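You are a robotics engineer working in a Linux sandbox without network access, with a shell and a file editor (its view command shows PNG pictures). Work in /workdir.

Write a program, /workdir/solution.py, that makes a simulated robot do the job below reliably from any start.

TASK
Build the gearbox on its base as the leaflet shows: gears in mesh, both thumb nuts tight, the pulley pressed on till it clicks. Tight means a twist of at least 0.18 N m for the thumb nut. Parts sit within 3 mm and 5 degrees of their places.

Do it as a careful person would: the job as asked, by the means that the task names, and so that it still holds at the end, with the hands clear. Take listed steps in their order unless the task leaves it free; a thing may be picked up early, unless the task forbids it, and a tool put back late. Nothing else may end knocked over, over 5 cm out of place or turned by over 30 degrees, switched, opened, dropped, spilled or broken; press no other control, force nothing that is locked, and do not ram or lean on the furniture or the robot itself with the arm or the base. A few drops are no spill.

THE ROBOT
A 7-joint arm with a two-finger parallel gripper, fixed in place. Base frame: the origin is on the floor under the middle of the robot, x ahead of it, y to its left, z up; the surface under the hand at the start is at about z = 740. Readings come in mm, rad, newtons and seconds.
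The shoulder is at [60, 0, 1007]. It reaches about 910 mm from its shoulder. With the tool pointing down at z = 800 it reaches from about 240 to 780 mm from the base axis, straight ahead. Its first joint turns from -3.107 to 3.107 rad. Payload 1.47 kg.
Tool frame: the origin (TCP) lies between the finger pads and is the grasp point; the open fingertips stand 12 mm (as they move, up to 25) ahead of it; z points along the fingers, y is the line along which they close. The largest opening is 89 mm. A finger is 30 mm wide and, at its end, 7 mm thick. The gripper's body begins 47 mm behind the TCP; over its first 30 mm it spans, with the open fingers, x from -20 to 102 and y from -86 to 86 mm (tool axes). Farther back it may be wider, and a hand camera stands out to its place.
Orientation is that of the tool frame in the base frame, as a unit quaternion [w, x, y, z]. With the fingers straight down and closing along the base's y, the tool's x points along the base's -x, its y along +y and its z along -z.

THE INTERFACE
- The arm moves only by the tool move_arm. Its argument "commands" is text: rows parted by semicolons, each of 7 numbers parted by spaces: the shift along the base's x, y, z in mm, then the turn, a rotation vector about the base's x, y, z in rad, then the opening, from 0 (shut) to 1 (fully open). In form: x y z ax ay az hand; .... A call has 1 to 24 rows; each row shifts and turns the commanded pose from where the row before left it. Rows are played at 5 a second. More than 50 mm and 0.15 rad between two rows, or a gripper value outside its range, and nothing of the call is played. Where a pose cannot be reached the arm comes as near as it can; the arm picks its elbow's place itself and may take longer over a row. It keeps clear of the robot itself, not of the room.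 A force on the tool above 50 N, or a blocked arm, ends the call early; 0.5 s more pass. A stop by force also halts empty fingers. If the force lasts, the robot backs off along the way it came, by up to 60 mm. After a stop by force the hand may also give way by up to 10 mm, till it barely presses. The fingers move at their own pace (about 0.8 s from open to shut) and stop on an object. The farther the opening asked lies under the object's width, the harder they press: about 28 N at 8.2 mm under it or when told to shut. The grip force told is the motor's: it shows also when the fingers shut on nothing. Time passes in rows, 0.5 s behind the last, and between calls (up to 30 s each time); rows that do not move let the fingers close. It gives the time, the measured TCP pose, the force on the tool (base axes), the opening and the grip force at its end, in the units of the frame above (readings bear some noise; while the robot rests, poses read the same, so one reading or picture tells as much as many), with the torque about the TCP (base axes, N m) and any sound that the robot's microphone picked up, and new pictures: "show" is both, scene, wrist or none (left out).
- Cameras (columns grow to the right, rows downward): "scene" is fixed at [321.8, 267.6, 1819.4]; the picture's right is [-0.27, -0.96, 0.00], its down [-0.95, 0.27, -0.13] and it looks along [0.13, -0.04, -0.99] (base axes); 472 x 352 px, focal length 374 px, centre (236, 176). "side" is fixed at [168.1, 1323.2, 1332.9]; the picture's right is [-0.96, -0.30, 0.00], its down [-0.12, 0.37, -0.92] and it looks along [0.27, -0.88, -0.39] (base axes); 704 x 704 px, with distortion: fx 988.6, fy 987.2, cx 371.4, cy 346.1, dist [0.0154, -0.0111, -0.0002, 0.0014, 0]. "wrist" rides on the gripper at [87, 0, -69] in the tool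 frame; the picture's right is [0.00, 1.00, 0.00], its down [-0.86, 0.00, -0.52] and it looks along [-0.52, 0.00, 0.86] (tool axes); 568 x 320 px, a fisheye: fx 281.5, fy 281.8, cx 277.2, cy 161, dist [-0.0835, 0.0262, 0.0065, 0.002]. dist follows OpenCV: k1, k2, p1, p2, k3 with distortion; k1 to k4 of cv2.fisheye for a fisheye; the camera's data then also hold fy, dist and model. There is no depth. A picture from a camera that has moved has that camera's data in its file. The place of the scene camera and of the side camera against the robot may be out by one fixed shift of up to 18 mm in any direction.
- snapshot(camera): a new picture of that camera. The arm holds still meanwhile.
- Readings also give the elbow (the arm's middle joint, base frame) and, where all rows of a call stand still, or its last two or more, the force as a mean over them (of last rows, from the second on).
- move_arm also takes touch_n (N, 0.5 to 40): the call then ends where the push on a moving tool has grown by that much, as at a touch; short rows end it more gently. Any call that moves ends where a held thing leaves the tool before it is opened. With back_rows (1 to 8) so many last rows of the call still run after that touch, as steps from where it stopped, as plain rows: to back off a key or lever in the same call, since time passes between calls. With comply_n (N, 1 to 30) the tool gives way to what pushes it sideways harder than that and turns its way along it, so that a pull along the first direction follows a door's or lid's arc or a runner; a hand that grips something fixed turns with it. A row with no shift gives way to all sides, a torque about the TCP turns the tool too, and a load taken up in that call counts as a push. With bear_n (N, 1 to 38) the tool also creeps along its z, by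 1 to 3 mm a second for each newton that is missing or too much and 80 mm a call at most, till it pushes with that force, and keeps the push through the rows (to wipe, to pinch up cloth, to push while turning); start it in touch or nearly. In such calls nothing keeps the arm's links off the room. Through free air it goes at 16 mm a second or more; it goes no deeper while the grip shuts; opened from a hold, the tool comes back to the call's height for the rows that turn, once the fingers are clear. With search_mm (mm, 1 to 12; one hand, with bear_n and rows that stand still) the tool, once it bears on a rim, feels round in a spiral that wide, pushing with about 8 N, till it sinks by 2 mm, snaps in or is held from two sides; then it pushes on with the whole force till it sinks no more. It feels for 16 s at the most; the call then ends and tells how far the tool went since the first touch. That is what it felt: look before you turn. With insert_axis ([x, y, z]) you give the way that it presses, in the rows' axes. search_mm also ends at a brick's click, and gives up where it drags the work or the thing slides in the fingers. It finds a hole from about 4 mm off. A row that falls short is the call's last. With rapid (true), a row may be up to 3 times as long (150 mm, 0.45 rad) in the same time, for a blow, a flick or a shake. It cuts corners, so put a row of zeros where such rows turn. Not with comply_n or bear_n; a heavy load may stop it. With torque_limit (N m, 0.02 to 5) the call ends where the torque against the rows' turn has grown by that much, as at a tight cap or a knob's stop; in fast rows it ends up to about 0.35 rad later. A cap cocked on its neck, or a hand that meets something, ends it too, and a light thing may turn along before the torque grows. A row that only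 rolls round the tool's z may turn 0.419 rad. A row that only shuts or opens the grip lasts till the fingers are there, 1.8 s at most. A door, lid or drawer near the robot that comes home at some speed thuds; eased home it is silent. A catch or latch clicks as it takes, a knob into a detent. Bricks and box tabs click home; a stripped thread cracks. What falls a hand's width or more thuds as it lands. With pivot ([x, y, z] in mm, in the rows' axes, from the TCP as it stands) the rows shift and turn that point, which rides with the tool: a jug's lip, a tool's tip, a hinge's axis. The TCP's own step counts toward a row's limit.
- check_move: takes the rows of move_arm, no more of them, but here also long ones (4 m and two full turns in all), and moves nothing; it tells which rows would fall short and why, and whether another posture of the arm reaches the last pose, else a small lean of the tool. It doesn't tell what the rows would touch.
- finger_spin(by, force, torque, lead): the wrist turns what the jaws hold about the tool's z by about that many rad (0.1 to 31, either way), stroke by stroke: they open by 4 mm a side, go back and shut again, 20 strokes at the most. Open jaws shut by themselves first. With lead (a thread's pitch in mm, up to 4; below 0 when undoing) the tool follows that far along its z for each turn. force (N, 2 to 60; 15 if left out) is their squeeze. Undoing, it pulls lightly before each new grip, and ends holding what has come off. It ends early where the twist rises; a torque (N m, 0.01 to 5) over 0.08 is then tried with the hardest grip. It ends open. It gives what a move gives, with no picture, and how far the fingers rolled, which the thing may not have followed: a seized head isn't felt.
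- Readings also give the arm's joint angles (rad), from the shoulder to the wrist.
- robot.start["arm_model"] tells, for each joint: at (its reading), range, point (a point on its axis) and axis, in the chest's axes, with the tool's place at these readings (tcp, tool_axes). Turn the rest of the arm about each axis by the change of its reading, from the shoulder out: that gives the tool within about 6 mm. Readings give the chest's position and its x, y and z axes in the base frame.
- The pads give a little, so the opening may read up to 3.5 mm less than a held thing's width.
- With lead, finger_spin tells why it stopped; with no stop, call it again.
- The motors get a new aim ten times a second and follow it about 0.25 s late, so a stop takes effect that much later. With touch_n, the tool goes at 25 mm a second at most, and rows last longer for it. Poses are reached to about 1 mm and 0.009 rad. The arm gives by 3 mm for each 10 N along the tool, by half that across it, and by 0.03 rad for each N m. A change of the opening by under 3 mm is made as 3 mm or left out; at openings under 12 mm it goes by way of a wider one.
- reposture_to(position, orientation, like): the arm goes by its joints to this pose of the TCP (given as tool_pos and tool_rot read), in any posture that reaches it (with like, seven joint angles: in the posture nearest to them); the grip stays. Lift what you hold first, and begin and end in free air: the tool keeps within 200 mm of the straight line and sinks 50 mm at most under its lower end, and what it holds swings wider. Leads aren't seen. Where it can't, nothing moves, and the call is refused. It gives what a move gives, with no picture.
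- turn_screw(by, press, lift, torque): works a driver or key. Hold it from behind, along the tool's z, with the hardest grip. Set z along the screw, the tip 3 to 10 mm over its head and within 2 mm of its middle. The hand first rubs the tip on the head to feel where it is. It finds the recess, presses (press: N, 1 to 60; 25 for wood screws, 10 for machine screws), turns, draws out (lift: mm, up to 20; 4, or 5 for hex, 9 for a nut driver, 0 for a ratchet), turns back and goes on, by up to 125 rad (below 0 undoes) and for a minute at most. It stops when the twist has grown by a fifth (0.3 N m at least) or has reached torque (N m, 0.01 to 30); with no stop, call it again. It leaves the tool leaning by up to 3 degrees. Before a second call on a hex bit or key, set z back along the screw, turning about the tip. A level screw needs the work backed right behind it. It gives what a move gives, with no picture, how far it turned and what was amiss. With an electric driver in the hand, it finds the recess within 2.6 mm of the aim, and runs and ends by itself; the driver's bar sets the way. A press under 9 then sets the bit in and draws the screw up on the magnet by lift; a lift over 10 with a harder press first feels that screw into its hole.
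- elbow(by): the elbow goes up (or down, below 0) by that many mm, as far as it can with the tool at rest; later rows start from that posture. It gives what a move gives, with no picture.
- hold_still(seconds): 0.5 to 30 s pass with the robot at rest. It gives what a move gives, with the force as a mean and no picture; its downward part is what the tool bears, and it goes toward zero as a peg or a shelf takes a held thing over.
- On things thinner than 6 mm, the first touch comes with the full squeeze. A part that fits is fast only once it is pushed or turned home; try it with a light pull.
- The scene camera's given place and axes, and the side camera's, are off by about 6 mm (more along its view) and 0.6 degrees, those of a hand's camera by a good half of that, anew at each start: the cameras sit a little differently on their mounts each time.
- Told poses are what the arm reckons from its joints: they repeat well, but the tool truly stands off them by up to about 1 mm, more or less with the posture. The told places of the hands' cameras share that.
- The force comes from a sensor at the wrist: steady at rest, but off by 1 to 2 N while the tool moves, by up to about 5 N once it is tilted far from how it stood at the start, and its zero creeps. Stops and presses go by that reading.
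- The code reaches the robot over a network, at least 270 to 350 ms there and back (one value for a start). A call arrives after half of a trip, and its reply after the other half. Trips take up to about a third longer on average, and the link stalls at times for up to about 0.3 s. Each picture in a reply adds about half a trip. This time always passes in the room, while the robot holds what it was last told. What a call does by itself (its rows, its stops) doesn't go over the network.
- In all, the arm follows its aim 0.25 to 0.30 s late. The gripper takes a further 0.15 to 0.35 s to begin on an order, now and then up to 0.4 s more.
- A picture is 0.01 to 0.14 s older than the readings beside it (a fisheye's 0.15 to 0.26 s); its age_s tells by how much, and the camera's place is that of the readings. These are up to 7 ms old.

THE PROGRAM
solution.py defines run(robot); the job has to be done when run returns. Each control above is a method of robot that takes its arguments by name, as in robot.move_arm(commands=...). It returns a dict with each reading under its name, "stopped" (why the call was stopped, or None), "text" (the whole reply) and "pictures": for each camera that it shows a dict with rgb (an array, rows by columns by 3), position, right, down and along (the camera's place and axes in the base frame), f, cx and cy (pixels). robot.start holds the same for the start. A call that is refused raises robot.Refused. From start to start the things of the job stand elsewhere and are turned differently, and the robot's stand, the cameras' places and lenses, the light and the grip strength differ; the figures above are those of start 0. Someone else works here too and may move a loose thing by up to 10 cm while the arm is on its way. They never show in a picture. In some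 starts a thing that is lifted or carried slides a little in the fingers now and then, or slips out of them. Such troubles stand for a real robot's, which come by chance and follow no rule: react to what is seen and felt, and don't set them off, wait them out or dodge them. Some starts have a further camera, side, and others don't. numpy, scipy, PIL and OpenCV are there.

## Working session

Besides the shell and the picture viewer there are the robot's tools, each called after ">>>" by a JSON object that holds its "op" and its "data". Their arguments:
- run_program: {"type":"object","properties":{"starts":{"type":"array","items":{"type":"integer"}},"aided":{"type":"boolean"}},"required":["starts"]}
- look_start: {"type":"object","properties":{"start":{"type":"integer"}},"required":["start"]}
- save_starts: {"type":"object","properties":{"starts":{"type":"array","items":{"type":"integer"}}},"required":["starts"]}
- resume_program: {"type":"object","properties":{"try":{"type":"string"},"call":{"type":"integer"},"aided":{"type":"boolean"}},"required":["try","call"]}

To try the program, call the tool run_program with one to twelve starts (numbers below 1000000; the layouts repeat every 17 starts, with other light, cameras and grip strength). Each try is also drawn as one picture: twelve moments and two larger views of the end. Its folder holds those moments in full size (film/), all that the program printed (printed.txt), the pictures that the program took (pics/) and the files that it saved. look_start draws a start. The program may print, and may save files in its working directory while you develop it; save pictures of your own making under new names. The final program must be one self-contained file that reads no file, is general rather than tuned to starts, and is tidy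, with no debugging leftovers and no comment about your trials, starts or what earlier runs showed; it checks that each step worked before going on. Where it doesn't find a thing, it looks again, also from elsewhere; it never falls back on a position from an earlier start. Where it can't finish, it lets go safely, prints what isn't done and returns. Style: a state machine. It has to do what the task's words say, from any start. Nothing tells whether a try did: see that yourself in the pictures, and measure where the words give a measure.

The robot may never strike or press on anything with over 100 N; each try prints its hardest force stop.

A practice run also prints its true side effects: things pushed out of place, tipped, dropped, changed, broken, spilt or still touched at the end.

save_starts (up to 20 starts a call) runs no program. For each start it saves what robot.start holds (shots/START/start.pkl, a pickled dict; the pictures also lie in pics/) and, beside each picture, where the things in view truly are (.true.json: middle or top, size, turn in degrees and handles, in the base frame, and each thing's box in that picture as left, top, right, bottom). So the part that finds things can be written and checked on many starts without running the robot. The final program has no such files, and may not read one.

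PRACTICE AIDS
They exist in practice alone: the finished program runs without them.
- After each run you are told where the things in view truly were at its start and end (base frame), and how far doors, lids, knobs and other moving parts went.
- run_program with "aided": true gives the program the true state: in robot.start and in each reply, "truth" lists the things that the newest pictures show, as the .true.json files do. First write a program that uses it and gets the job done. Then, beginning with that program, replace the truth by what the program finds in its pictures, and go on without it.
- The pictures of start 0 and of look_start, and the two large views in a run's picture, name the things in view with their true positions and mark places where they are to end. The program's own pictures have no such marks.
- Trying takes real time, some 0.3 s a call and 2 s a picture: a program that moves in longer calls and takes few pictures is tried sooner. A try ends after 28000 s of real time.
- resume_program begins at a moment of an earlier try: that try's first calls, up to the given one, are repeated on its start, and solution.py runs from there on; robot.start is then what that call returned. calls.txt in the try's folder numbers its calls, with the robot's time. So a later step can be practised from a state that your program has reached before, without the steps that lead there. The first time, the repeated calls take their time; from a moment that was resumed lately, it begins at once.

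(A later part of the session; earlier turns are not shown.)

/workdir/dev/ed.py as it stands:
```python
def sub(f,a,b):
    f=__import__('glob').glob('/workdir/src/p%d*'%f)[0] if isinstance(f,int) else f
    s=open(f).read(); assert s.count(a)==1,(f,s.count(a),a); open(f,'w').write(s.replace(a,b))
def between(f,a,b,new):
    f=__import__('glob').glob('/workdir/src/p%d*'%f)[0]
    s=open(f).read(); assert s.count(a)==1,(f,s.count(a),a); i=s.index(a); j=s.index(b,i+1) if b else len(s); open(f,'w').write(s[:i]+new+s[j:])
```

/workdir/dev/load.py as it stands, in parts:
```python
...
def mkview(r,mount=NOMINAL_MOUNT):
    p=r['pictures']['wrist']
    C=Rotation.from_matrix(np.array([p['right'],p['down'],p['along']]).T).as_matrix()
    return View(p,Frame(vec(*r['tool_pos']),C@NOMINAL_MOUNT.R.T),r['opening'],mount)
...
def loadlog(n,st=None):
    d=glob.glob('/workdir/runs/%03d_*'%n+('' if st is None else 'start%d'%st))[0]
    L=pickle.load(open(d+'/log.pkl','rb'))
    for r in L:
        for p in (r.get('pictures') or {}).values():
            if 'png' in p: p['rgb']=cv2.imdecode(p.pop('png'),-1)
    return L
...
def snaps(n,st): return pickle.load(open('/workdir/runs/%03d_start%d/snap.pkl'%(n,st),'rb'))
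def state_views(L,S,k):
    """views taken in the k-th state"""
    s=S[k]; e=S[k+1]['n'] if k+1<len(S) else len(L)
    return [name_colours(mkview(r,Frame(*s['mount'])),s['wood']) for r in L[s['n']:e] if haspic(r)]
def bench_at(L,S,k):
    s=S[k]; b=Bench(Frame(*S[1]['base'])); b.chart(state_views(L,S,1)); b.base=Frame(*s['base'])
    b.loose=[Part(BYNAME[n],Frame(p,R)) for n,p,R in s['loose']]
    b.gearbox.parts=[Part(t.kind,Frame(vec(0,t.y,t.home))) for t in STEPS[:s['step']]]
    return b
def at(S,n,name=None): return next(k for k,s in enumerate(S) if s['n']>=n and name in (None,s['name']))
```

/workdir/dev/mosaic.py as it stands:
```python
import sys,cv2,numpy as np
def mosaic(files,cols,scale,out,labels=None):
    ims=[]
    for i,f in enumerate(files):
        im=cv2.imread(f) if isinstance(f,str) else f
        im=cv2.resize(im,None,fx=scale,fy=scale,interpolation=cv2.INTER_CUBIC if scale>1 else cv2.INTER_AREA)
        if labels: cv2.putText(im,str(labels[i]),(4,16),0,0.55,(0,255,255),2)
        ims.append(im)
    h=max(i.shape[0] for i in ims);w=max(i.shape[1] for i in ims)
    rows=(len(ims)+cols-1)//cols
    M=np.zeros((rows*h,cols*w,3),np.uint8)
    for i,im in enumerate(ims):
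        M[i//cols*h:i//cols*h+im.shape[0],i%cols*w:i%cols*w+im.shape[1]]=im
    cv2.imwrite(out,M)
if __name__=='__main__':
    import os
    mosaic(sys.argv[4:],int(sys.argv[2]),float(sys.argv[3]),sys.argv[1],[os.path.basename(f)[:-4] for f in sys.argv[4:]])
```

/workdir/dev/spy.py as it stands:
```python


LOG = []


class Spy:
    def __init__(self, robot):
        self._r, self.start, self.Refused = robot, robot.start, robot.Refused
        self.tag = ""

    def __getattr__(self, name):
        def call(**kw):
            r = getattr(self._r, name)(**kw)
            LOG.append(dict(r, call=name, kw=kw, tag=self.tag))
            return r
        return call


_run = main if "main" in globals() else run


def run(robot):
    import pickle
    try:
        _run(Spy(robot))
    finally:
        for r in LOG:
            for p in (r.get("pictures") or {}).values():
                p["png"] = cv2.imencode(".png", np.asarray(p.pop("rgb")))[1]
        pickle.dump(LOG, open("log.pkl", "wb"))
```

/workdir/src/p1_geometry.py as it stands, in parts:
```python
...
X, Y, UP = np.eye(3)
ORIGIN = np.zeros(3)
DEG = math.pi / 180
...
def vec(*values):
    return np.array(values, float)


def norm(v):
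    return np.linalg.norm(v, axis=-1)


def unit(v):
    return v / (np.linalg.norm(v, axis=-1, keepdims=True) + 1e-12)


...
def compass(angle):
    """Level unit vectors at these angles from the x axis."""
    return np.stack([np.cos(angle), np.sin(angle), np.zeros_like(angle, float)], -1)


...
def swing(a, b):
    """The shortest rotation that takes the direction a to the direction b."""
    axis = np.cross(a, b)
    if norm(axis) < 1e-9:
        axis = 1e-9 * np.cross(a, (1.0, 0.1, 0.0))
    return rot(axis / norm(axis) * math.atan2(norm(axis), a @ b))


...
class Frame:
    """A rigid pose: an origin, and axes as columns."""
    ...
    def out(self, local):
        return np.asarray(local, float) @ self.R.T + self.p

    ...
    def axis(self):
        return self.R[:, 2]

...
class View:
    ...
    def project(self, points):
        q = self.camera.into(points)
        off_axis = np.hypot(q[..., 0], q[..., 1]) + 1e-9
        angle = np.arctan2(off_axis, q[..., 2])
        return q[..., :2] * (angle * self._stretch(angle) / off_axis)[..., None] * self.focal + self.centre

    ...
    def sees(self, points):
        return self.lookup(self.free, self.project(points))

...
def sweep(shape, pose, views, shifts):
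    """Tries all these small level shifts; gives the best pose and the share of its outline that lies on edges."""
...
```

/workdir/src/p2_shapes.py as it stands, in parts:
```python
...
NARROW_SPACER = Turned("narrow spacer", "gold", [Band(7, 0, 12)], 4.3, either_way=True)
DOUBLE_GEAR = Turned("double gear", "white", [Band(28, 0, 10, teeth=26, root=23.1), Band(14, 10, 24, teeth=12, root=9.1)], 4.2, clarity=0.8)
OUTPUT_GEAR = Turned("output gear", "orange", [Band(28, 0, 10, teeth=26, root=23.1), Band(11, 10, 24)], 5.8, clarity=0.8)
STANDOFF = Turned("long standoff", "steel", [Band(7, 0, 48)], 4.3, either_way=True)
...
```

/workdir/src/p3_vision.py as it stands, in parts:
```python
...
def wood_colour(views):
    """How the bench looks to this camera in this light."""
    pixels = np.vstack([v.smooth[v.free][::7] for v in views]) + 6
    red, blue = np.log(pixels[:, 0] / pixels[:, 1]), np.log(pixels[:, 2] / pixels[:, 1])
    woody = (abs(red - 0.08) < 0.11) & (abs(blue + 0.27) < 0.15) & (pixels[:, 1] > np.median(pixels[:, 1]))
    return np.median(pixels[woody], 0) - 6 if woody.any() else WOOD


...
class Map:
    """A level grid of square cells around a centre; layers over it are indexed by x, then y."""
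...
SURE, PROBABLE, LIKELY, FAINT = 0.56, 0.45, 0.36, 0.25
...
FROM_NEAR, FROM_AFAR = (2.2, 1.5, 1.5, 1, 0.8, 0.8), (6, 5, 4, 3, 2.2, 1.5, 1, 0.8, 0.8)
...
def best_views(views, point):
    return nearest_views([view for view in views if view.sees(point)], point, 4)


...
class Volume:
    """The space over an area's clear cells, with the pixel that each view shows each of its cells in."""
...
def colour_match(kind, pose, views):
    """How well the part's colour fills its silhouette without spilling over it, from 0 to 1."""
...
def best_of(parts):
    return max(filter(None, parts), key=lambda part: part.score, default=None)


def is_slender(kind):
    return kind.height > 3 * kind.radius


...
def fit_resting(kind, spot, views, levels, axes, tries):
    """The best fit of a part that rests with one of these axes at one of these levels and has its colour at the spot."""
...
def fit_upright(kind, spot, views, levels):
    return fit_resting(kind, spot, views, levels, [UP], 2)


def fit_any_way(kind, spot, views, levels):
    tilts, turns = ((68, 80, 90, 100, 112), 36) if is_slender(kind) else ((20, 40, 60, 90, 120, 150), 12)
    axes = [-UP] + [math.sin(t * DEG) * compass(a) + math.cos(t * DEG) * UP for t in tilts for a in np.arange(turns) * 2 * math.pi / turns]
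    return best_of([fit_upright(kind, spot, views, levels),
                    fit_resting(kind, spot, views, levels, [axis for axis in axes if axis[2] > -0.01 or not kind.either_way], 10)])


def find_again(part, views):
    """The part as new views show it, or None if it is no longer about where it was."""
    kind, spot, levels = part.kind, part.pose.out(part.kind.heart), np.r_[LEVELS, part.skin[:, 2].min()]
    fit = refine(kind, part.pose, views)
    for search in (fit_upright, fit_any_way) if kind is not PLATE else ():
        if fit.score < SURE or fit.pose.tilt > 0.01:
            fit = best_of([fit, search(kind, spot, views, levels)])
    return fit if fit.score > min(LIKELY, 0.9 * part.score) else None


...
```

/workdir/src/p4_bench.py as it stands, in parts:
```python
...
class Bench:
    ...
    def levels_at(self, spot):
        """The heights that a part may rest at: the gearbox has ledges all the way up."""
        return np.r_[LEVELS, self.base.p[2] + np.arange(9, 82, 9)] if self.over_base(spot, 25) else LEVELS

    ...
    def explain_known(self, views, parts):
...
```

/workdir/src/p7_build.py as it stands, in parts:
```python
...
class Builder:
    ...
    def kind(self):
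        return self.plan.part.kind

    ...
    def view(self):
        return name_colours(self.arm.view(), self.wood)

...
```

```bash
cd /workdir/dev; export OMP_NUM_THREADS=1 OPENBLAS_NUM_THREADS=1; cat > t3.py <<'E'
from load import *
import load
n,st=20,13
L=loadlog(n,st);S=snaps(n,st)
k=at(S,305,'search');base=Frame(*S[k]['base']);K=DOUBLE_GEAR
V=state_views(L,S,k);b=bench_at(L,S,k);b.explain_known(V,b.loose)
c=vec(590,38,794);near=best_views(V,c);ax=unit(vec(0,.94,.33))
R0=load.refine
def spy(kind,pose,views,*a):
    p=R0(kind,pose,views);q=R0(kind,pose,views,FROM_AFAR)
    print(pose.out(K.middle)-c,pose.axis,f"{sweep(K,pose,views,ORIGIN[None])[1]:.2f} {colour_match(K,pose,views):.2f} -> {p.score:.2f} {q.score:.2f}",q.pose.axis);return p
load.refine=spy
fit_any_way(K,vec(608,29,800),near,b.levels_at(c))
P=Frame(c,swing(UP,ax))@Frame(-K.middle)
spy(K,P,near)
area=Map(c,150,150,3.);vol=Volume(V,area,np.ones(len(area.xy),bool))
for v in V:
    m=v.unexplained['white'];print([round(s) for s in cv2.connectedComponentsWithStats(m.view(np.uint8))[2][1:,4] if s>500],v.project(c),v.sees(c))
E
python3 t3.py
```

```text
[ 6.14 -5.35 16.85] [0. 0. 1.] 0.17 0.59 -> 0.20 0.22 [ 0.12 -0.05  0.99]
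[ 7.42  2.32 -1.15] [0. 0. 1.] 0.19 0.57 -> 0.21 0.22 [0.04 0.04 1.  ]
[  6.16  -6.79 -14.64] [ 0.43  0.25 -0.87] 0.20 0.71 -> 0.25 0.27 [ 0.5   0.14 -0.85]
[ 2.03 -6.46 19.1 ] [-0.87  0.   -0.5 ] 0.22 0.61 -> 0.24 0.24 [-0.87 -0.01 -0.49]
[ 7.73 -6.76 17.1 ] [0.87 0.   0.5 ] 0.23 0.64 -> 0.25 0.23 [0.87 0.   0.5 ]
[ 4.21 -7.29 28.1 ] [ 0.87  0.   -0.5 ] 0.25 0.58 -> 0.22 0.24 [ 0.86  0.01 -0.5 ]
[ 5.28 -3.18 -1.31] [-0.17  0.3   0.94] 0.19 0.66 -> 0.25 0.24 [-0.15  0.35  0.92]
[ 7.43 -2.98 -1.31] [0.   0.34 0.94] 0.19 0.66 -> 0.26 0.26 [0.01 0.35 0.93]
[ 9.92 -3.78 -8.76] [ 0.75  0.43 -0.5 ] 0.18 0.68 -> 0.24 0.25 [ 0.78  0.46 -0.43]
[  6.43 -10.12  10.1 ] [-0.87  0.   -0.5 ] 0.21 0.57 -> 0.21 0.22 [-0.87 -0.07 -0.49]
[ 9.88 -0.29  1.1 ] [ 0.87  0.   -0.5 ] 0.20 0.63 -> 0.24 0.24 [ 0.87  0.01 -0.49]
[ 7.56 -0.34 10.09] [ 0.75  0.43 -0.5 ] 0.19 0.63 -> 0.23 0.23 [ 0.76  0.42 -0.5 ]
[0. 0. 0.] [0.   0.94 0.33] 0.32 0.94 -> 0.40 0.40 [0.01 0.94 0.33]
[744] [217.2  182.48] True
[] [358.29 177.04] True
[] [395.37  47.61] True
[] [280.67 -29.13] False
[] [170.08  52.6 ] True
```

```bash
cd /workdir/dev; export OMP_NUM_THREADS=1 OPENBLAS_NUM_THREADS=1; cat > t3.py <<'E'
from load import *
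import load
n,st=20,13
L=loadlog(n,st);S=snaps(n,st);K=DOUBLE_GEAR;c=vec(590,38,794)
for call,nm in [(305,'search'),(310,'survey'),(327,'survey')]:
  k=at(S,call,nm)
  V=state_views(L,S,k);b=bench_at(L,S,k);b.explain_known(V,b.loose)
  near=best_views(V,c)
  for tilts,turns in [((20,40,60,90,120,150),12),((20,40,60,75,90,105,120,150),12),((20,40,60,75,90,105,120,140,160),20)]:
    axes = [-UP] + [math.sin(t * DEG) * compass(a+.1) + math.cos(t * DEG) * UP for t in tilts for a in np.arange(turns) * 2 * math.pi / turns]
    s=vec(608,29,800);o=[];t=time.time()
    for it in range(2):
        p=fit_resting(K,s,near,b.levels_at(c),axes,10);s=p.pose.out(K.heart);o.append(f"{p.centre-c} {p.pose.axis} {p.score:.2f}")
    print(call,len(axes),o,f"{time.time()-t:.0f}s")
E
python3 t3.py
```

```text
305 73 ['[ 8.16 -1.49  1.47] [ 0.88  0.09 -0.47] 0.29', '[ 0.64  0.46 -1.62] [-0.06  0.91  0.41] 0.35'] 8s
305 97 ['[ 8.16 -1.49  1.47] [ 0.88  0.09 -0.47] 0.29', '[ 0.13 -0.04 -0.24] [-0.03  0.96  0.28] 0.38'] 7s
305 181 ['[ 8.16 -1.49  1.47] [ 0.88  0.09 -0.47] 0.29', '[ 0.13 -0.04 -0.24] [-0.03  0.96  0.28] 0.38'] 16s
310 73 ['[ 6.77 -7.53 -5.47] [ 0.03 -0.47 -0.88] 0.26', '[ -3.42   2.98 -15.25] [-0.99 -0.1  -0.02] 0.27'] 8s
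310 97 ['[ 6.77 -7.53 -5.47] [ 0.03 -0.47 -0.88] 0.26', '[-0.2  -1.35 -1.47] [-0.04  0.96  0.28] 0.36'] 10s
310 181 ['[  9.36  -9.96 -14.63] [ 0.64  0.07 -0.76] 0.28', '[-0.18 -1.85 -1.73] [-0.07  0.96  0.28] 0.33'] 13s
327 73 ['[10.43 -6.88 -7.33] [ 0.77 -0.37 -0.52] 0.28', '[ 4.53 -2.12 -8.5 ] [ 0.88  0.1  -0.47] 0.29'] 5s
327 97 ['[ 13.27 -12.82 -14.7 ] [ 0.94  0.1  -0.32] 0.29', '[-0.22 -0.42 -0.99] [-0.05  0.95  0.3 ] 0.33'] 8s
327 181 ['[ 13.27 -12.82 -14.7 ] [ 0.94  0.1  -0.32] 0.29', '[-0.22 -0.42 -0.99] [-0.05  0.95  0.3 ] 0.33'] 13s
```

```bash
cd /workdir/dev; export OMP_NUM_THREADS=1 OPENBLAS_NUM_THREADS=1; cat > e1.py <<'E'
from ed import *
sub(2,"4.2, clarity=0.8)","4.2, clarity=0.7)")
sub(2,"5.8, clarity=0.8)","5.8, clarity=0.7)")
between(3,"def fit_any_way(kind, spot, views, levels):","def find_again",'''def fit_any_way(kind, spot, views, levels):
    """The best fit at any slant; a poor one that has drawn away from the spot is tried again from there."""
    tilts, turns = ((68, 80, 90, 100, 112), 36) if is_slender(kind) else ((20, 40, 60, 75, 90, 105, 120, 150), 12)
    axes = [-UP] + [math.sin(t * DEG) * compass(a) + math.cos(t * DEG) * UP for t in tilts for a in np.arange(turns) * 2 * math.pi / turns]
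    axes = [axis for axis in axes if axis[2] > -0.01 or not kind.either_way]
    fit = best_of([fit_upright(kind, spot, views, levels), fit_resting(kind, spot, views, levels, axes, 10)])
    if fit and FAINT < fit.score < PROBABLE and norm(fit.pose.out(kind.heart) - spot) > 6:
        return best_of([fit, fit_resting(kind, fit.pose.out(kind.heart), views, levels, axes, 10)])
    return fit


''')
E
python3 e1.py; python3 t5.py | sed -n 6,9p; timeout 560 python3 det1.py 17/0 17/3 17/4 17/5 18/8 18/10 18/34 18/39 19/1 19/2 19/6 19/12 20/9 20/11 20/13 20/14 5/7 5/33 5/11
```

```text
[('0.41 T74', (array([-1.15, -0.67,  2.88]), 69))] 10.398889303207397
('double gear', np.float64(7.688243663654397), 56, 59.999999999999986, -89.02685423068672, 13.917237083329013, False)
[('0.37 T74', (array([0.05, 0.25, 1.42]), 69))] 7.810597658157349
('double gear', np.float64(6.922589433920745), 28, 19.99999999999997, -89.7966112962159, 54.06371857355326, True)
17/0 t=3+40 MISSING [] thumb nut 0.45, double ge 0.77 T20/21, hex shaft 0.46, long stan 0.69 T90/90
17/3 t=4+19 MISSING [] flange be 0.61 T39/36, thumb nut 0.56 T59/?
17/4 t=4+45 MISSING [] flange be 0.50, thumb nut 0.48, hex shaft 0.47, long stan 0.75 T90/90, long stan 0.49
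17/5 t=4+20 MISSING [] thumb nut 0.75 T52/?, thumb nut 0.73 T49/?, long stan 0.73 T90/90
18/8 t=3+17 MISSING [] flange be 0.56 T58/54, thumb nut 0.61 T48/?, pulley 0.70 T31/?
18/10 t=3+21 MISSING [] flange be 0.56 T60/59, flange be 0.55 T38/38, wide spac 0.72 T90/90, thumb nut 0.59 T16/?
18/34 t=3+18 MISSING [] double ge 0.98 T21/21, long stan 0.72 T90/90
18/39 t=3+23 MISSING [] thumb nut 0.66 T52/?, thumb nut 0.65 T49/?, long stan 0.86 T90/90
19/1 t=3+17 MISSING [] thumb nut 0.73 T51/?
19/2 t=3+22 MISSING [] pulley 0.65 T36/?
19/6 t=3+16 MISSING [] 
19/12 t=3+19 MISSING [] flange be 0.55 T59/59
20/9 t=3+13 MISSING [] flange be 0.68 T15/16
20/11 t=4+24 MISSING [] output ge 0.87 T13/13, pinion sh 0.69 T84/85, thumb nut 0.66 T47/?
20/13 t=3+108 MISSING [] pinion sh 0.45, hex shaft 0.43, plain sha 0.50 ERR3, long stan 0.44, long stan 0.42
20/14 t=3+12 MISSING [] 
5/7 t=2+11 MISSING [] 
5/33 t=2+12 MISSING [] wide spac 0.75 T90/90
5/11 t=2+15 MISSING [] output ge 0.91 T12/13, thumb nut 0.70 T47/?, pinion sh 0.58 T87/85
```

>>> {"op": "save_starts", "data": {"starts": [100,101,102,103,104,105,106,107,108,109,110,111,112,113,114,115,116,117,118,119]}}

```text
shots/100: start.pkl, pics/000_scene.true.json, pics/000_wrist.true.json, pics/000_side.true.json
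shots/101: start.pkl, pics/000_scene.true.json, pics/000_wrist.true.json, pics/000_side.true.json
shots/102: start.pkl, pics/000_scene.true.json, pics/000_wrist.true.json, pics/000_side.true.json
shots/103: start.pkl, pics/000_scene.true.json, pics/000_wrist.true.json, pics/000_side.true.json
shots/104: start.pkl, pics/000_scene.true.json, pics/000_wrist.true.json, pics/000_side.true.json
shots/105: start.pkl, pics/000_scene.true.json, pics/000_wrist.true.json, pics/000_side.true.json
shots/106: start.pkl, pics/000_scene.true.json, pics/000_wrist.true.json, pics/000_side.true.json
shots/107: start.pkl, pics/000_scene.true.json, pics/000_wrist.true.json, pics/000_side.true.json
shots/108: start.pkl, pics/000_scene.true.json, pics/000_wrist.true.json, pics/000_side.true.json
shots/109: start.pkl, pics/000_scene.true.json, pics/000_wrist.true.json, pics/000_side.true.json
shots/110: start.pkl, pics/000_scene.true.json, pics/000_wrist.true.json, pics/000_side.true.json
shots/111: start.pkl, pics/000_scene.true.json, pics/000_wrist.true.json, pics/000_side.true.json
shots/112: start.pkl, pics/000_scene.true.json, pics/000_wrist.true.json, pics/000_side.true.json
shots/113: start.pkl, pics/000_scene.true.json, pics/000_wrist.true.json, pics/000_side.true.json
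shots/114: start.pkl, pics/000_scene.true.json, pics/000_wrist.true.json, pics/000_side.true.json
shots/115: start.pkl, pics/000_scene.true.json, pics/000_wrist.true.json, pics/000_side.true.json
shots/116: start.pkl, pics/000_scene.true.json, pics/000_wrist.true.json, pics/000_side.true.json
shots/117: start.pkl, pics/000_scene.true.json, pics/000_wrist.true.json, pics/000_side.true.json
shots/118: start.pkl, pics/000_scene.true.json, pics/000_wrist.true.json, pics/000_side.true.json
shots/119: start.pkl, pics/000_scene.true.json, pics/000_wrist.true.json, pics/000_side.true.json
```

```bash
cd /workdir; rm -rf bak/src_d; cp -r src bak/src_d
ls shots
```

```text
0
1
10
100
101
102
103
104
105
106
107
108
109
11
110
111
112
113
114
115
116
117
118
119
12
13
14
15
16
2
3
4
5
6
7
8
9
```

>>> {"op": "save_starts", "data": {"starts": [120,121,122,123,124,125,126,127,128,129,130,131,132,133,134,135,136,137,138,139]}}

```text
shots/120: start.pkl, pics/000_scene.true.json, pics/000_wrist.true.json, pics/000_side.true.json
shots/121: start.pkl, pics/000_scene.true.json, pics/000_wrist.true.json, pics/000_side.true.json
shots/122: start.pkl, pics/000_scene.true.json, pics/000_wrist.true.json, pics/000_side.true.json
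shots/123: start.pkl, pics/000_scene.true.json, pics/000_wrist.true.json, pics/000_side.true.json
shots/124: start.pkl, pics/000_scene.true.json, pics/000_wrist.true.json, pics/000_side.true.json
shots/125: start.pkl, pics/000_scene.true.json, pics/000_wrist.true.json, pics/000_side.true.json
shots/126: start.pkl, pics/000_scene.true.json, pics/000_wrist.true.json, pics/000_side.true.json
shots/127: start.pkl, pics/000_scene.true.json, pics/000_wrist.true.json, pics/000_side.true.json
shots/128: start.pkl, pics/000_scene.true.json, pics/000_wrist.true.json, pics/000_side.true.json
shots/129: start.pkl, pics/000_scene.true.json, pics/000_wrist.true.json, pics/000_side.true.json
shots/130: start.pkl, pics/000_scene.true.json, pics/000_wrist.true.json, pics/000_side.true.json
shots/131: start.pkl, pics/000_scene.true.json, pics/000_wrist.true.json, pics/000_side.true.json
shots/132: start.pkl, pics/000_scene.true.json, pics/000_wrist.true.json, pics/000_side.true.json
shots/133: start.pkl, pics/000_scene.true.json, pics/000_wrist.true.json, pics/000_side.true.json
shots/134: start.pkl, pics/000_scene.true.json, pics/000_wrist.true.json, pics/000_side.true.json
shots/135: start.pkl, pics/000_scene.true.json, pics/000_wrist.true.json, pics/000_side.true.json
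shots/136: start.pkl, pics/000_scene.true.json, pics/000_wrist.true.json, pics/000_side.true.json
shots/137: start.pkl, pics/000_scene.true.json, pics/000_wrist.true.json, pics/000_side.true.json
shots/138: start.pkl, pics/000_scene.true.json, pics/000_wrist.true.json, pics/000_side.true.json
shots/139: start.pkl, pics/000_scene.true.json, pics/000_wrist.true.json, pics/000_side.true.json
```

>>> {"op": "save_starts", "data": {"starts": [140,141,142,143,144,145,146,147,148,149,150,151,152,153,154,155,156,157,158,159]}}

```text
shots/140: start.pkl, pics/000_scene.true.json, pics/000_wrist.true.json, pics/000_side.true.json
shots/141: start.pkl, pics/000_scene.true.json, pics/000_wrist.true.json, pics/000_side.true.json
shots/142: start.pkl, pics/000_scene.true.json, pics/000_wrist.true.json, pics/000_side.true.json
shots/143: start.pkl, pics/000_scene.true.json, pics/000_wrist.true.json, pics/000_side.true.json
shots/144: start.pkl, pics/000_scene.true.json, pics/000_wrist.true.json, pics/000_side.true.json
shots/145: start.pkl, pics/000_scene.true.json, pics/000_wrist.true.json, pics/000_side.true.json
shots/146: start.pkl, pics/000_scene.true.json, pics/000_wrist.true.json, pics/000_side.true.json
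shots/147: start.pkl, pics/000_scene.true.json, pics/000_wrist.true.json, pics/000_side.true.json
shots/148: start.pkl, pics/000_scene.true.json, pics/000_wrist.true.json, pics/000_side.true.json
shots/149: start.pkl, pics/000_scene.true.json, pics/000_wrist.true.json, pics/000_side.true.json
shots/150: start.pkl, pics/000_scene.true.json, pics/000_wrist.true.json, pics/000_side.true.json
shots/151: start.pkl, pics/000_scene.true.json, pics/000_wrist.true.json, pics/000_side.true.json
shots/152: start.pkl, pics/000_scene.true.json, pics/000_wrist.true.json, pics/000_side.true.json
shots/153: start.pkl, pics/000_scene.true.json, pics/000_wrist.true.json, pics/000_side.true.json
shots/154: start.pkl, pics/000_scene.true.json, pics/000_wrist.true.json, pics/000_side.true.json
shots/155: start.pkl, pics/000_scene.true.json, pics/000_wrist.true.json, pics/000_side.true.json
shots/156: start.pkl, pics/000_scene.true.json, pics/000_wrist.true.json, pics/000_side.true.json
shots/157: start.pkl, pics/000_scene.true.json, pics/000_wrist.true.json, pics/000_side.true.json
shots/158: start.pkl, pics/000_scene.true.json, pics/000_wrist.true.json, pics/000_side.true.json
shots/159: start.pkl, pics/000_scene.true.json, pics/000_wrist.true.json, pics/000_side.true.json
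```

```bash
cd /workdir/dev; export OMP_NUM_THREADS=1 OPENBLAS_NUM_THREADS=1; cat > cam0.py <<'E'
from load import *
import os
R=[]
for st in sorted(map(int,os.listdir('/workdir/shots'))):
    r=pickle.load(open(f'/workdir/shots/{st}/start.pkl','rb'));v=mkview(r);w=wood_colour([v])
    g=v.image.mean(-1)
    def gr(s): 
        b=cv2.GaussianBlur(g,(0,0),s);return np.hypot(cv2.Sobel(b,-1,1,0),cv2.Sobel(b,-1,0,1))
    a,b=gr(.5),gr(2.5);m=(b>np.percentile(b,98.5));sharp=np.percentile(a[m]/b[m],80)
    flat=(b<np.percentile(b[g>80],30))&(g>80);d=v.image[...,0]-v.image[...,1];noise=(d-cv2.GaussianBlur(d,(0,0),1.5))[flat].std()
    R.append((st,sharp,noise,w[1],np.log(w[0]/w[1]),np.log(w[2]/w[1]),(v.image.max(-1)>252).mean(),*r['tool_pos'],v.focal[0]))
R=np.array(R)
for i,n in enumerate(['sharp','noise','bright','red','blue','sat','x','y','z','f'],1):
    o=R[np.argsort(R[:,i])]
    print(n,' '.join(f"{r[0]:.0f}:{r[i]:.2f}" for r in o[:6]),'... med %.2f ...'%np.median(R[:,i]),' '.join(f"{r[0]:.0f}:{r[i]:.2f}" for r in o[-6:]),'| 13: %.2f'%R[13,i])
E
python3 cam0.py
```

```text
sharp 107:2.02 13:2.05 141:2.08 159:2.10 116:2.11 149:2.13 ... med 2.55 ... 121:3.00 15:3.02 131:3.03 114:3.03 147:3.05 5:3.06 | 13: 2.05
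noise 125:0.62 157:0.64 110:0.65 124:0.67 103:0.69 10:0.70 ... med 0.96 ... 144:1.48 101:1.49 135:1.52 119:1.52 138:1.52 115:1.57 | 13: 1.35
bright 125:123.45 2:135.23 123:136.22 8:147.92 136:150.64 3:152.84 ... med 187.13 ... 149:211.93 6:212.09 146:218.59 130:221.93 131:222.74 155:231.12 | 13: 193.19
red 107:0.05 106:0.06 109:0.06 15:0.07 111:0.07 112:0.07 ... med 0.11 ... 138:0.15 11:0.16 157:0.16 134:0.17 110:0.18 133:0.18 | 13: 0.08
blue 1:-0.40 133:-0.40 151:-0.40 156:-0.39 129:-0.37 140:-0.36 ... med -0.29 ... 136:-0.19 102:-0.19 153:-0.19 125:-0.18 3:-0.18 106:-0.17 | 13: -0.24
sat 2:0.00 4:0.00 11:0.00 9:0.00 13:0.00 109:0.00 ... med 0.00 ... 1:0.03 146:0.05 115:0.06 131:0.13 155:0.18 130:0.20 | 13: 0.00
x 157:118.40 153:126.60 106:149.00 102:154.20 123:181.40 125:185.90 ... med 394.30 ... 105:462.80 12:481.40 114:487.30 112:490.80 7:510.20 148:527.60 | 13: 223.70
y 12:-232.00 115:-227.30 114:-218.30 137:-164.30 139:-161.40 131:-157.00 ... med 170.60 ... 141:410.20 153:414.40 8:430.20 2:434.50 136:443.50 107:451.00 | 13: 318.90
z 142:981.90 12:984.50 125:987.30 114:989.00 2:991.90 149:993.90 ... med 1049.00 ... 129:1088.70 158:1089.80 131:1090.50 141:1090.60 135:1091.60 126:1092.00 | 13: 1034.90
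f 0:281.50 1:281.50 2:281.50 3:281.50 4:281.50 5:281.50 ... med 281.50 ... 154:281.50 155:281.50 156:281.50 157:281.50 158:281.50 159:281.50 | 13: 281.50
```

```bash
cd /workdir; ls; diff -r src bak/src_d && echo same; cat dev/build.sh
```

```text
bak
dev
pics
runs
shots
solution.py
src
start0
view
same
#!/bin/bash
# build.sh final | [dev files]
cd /workdir
if [ "$1" == final ]; then cat src/p*.py > solution.py; else cat src/p*.py "$@" dev/spy.py > solution.py; fi
python3 -c "import ast;ast.parse(open('/workdir/solution.py').read())" && wc -l solution.py
date
```

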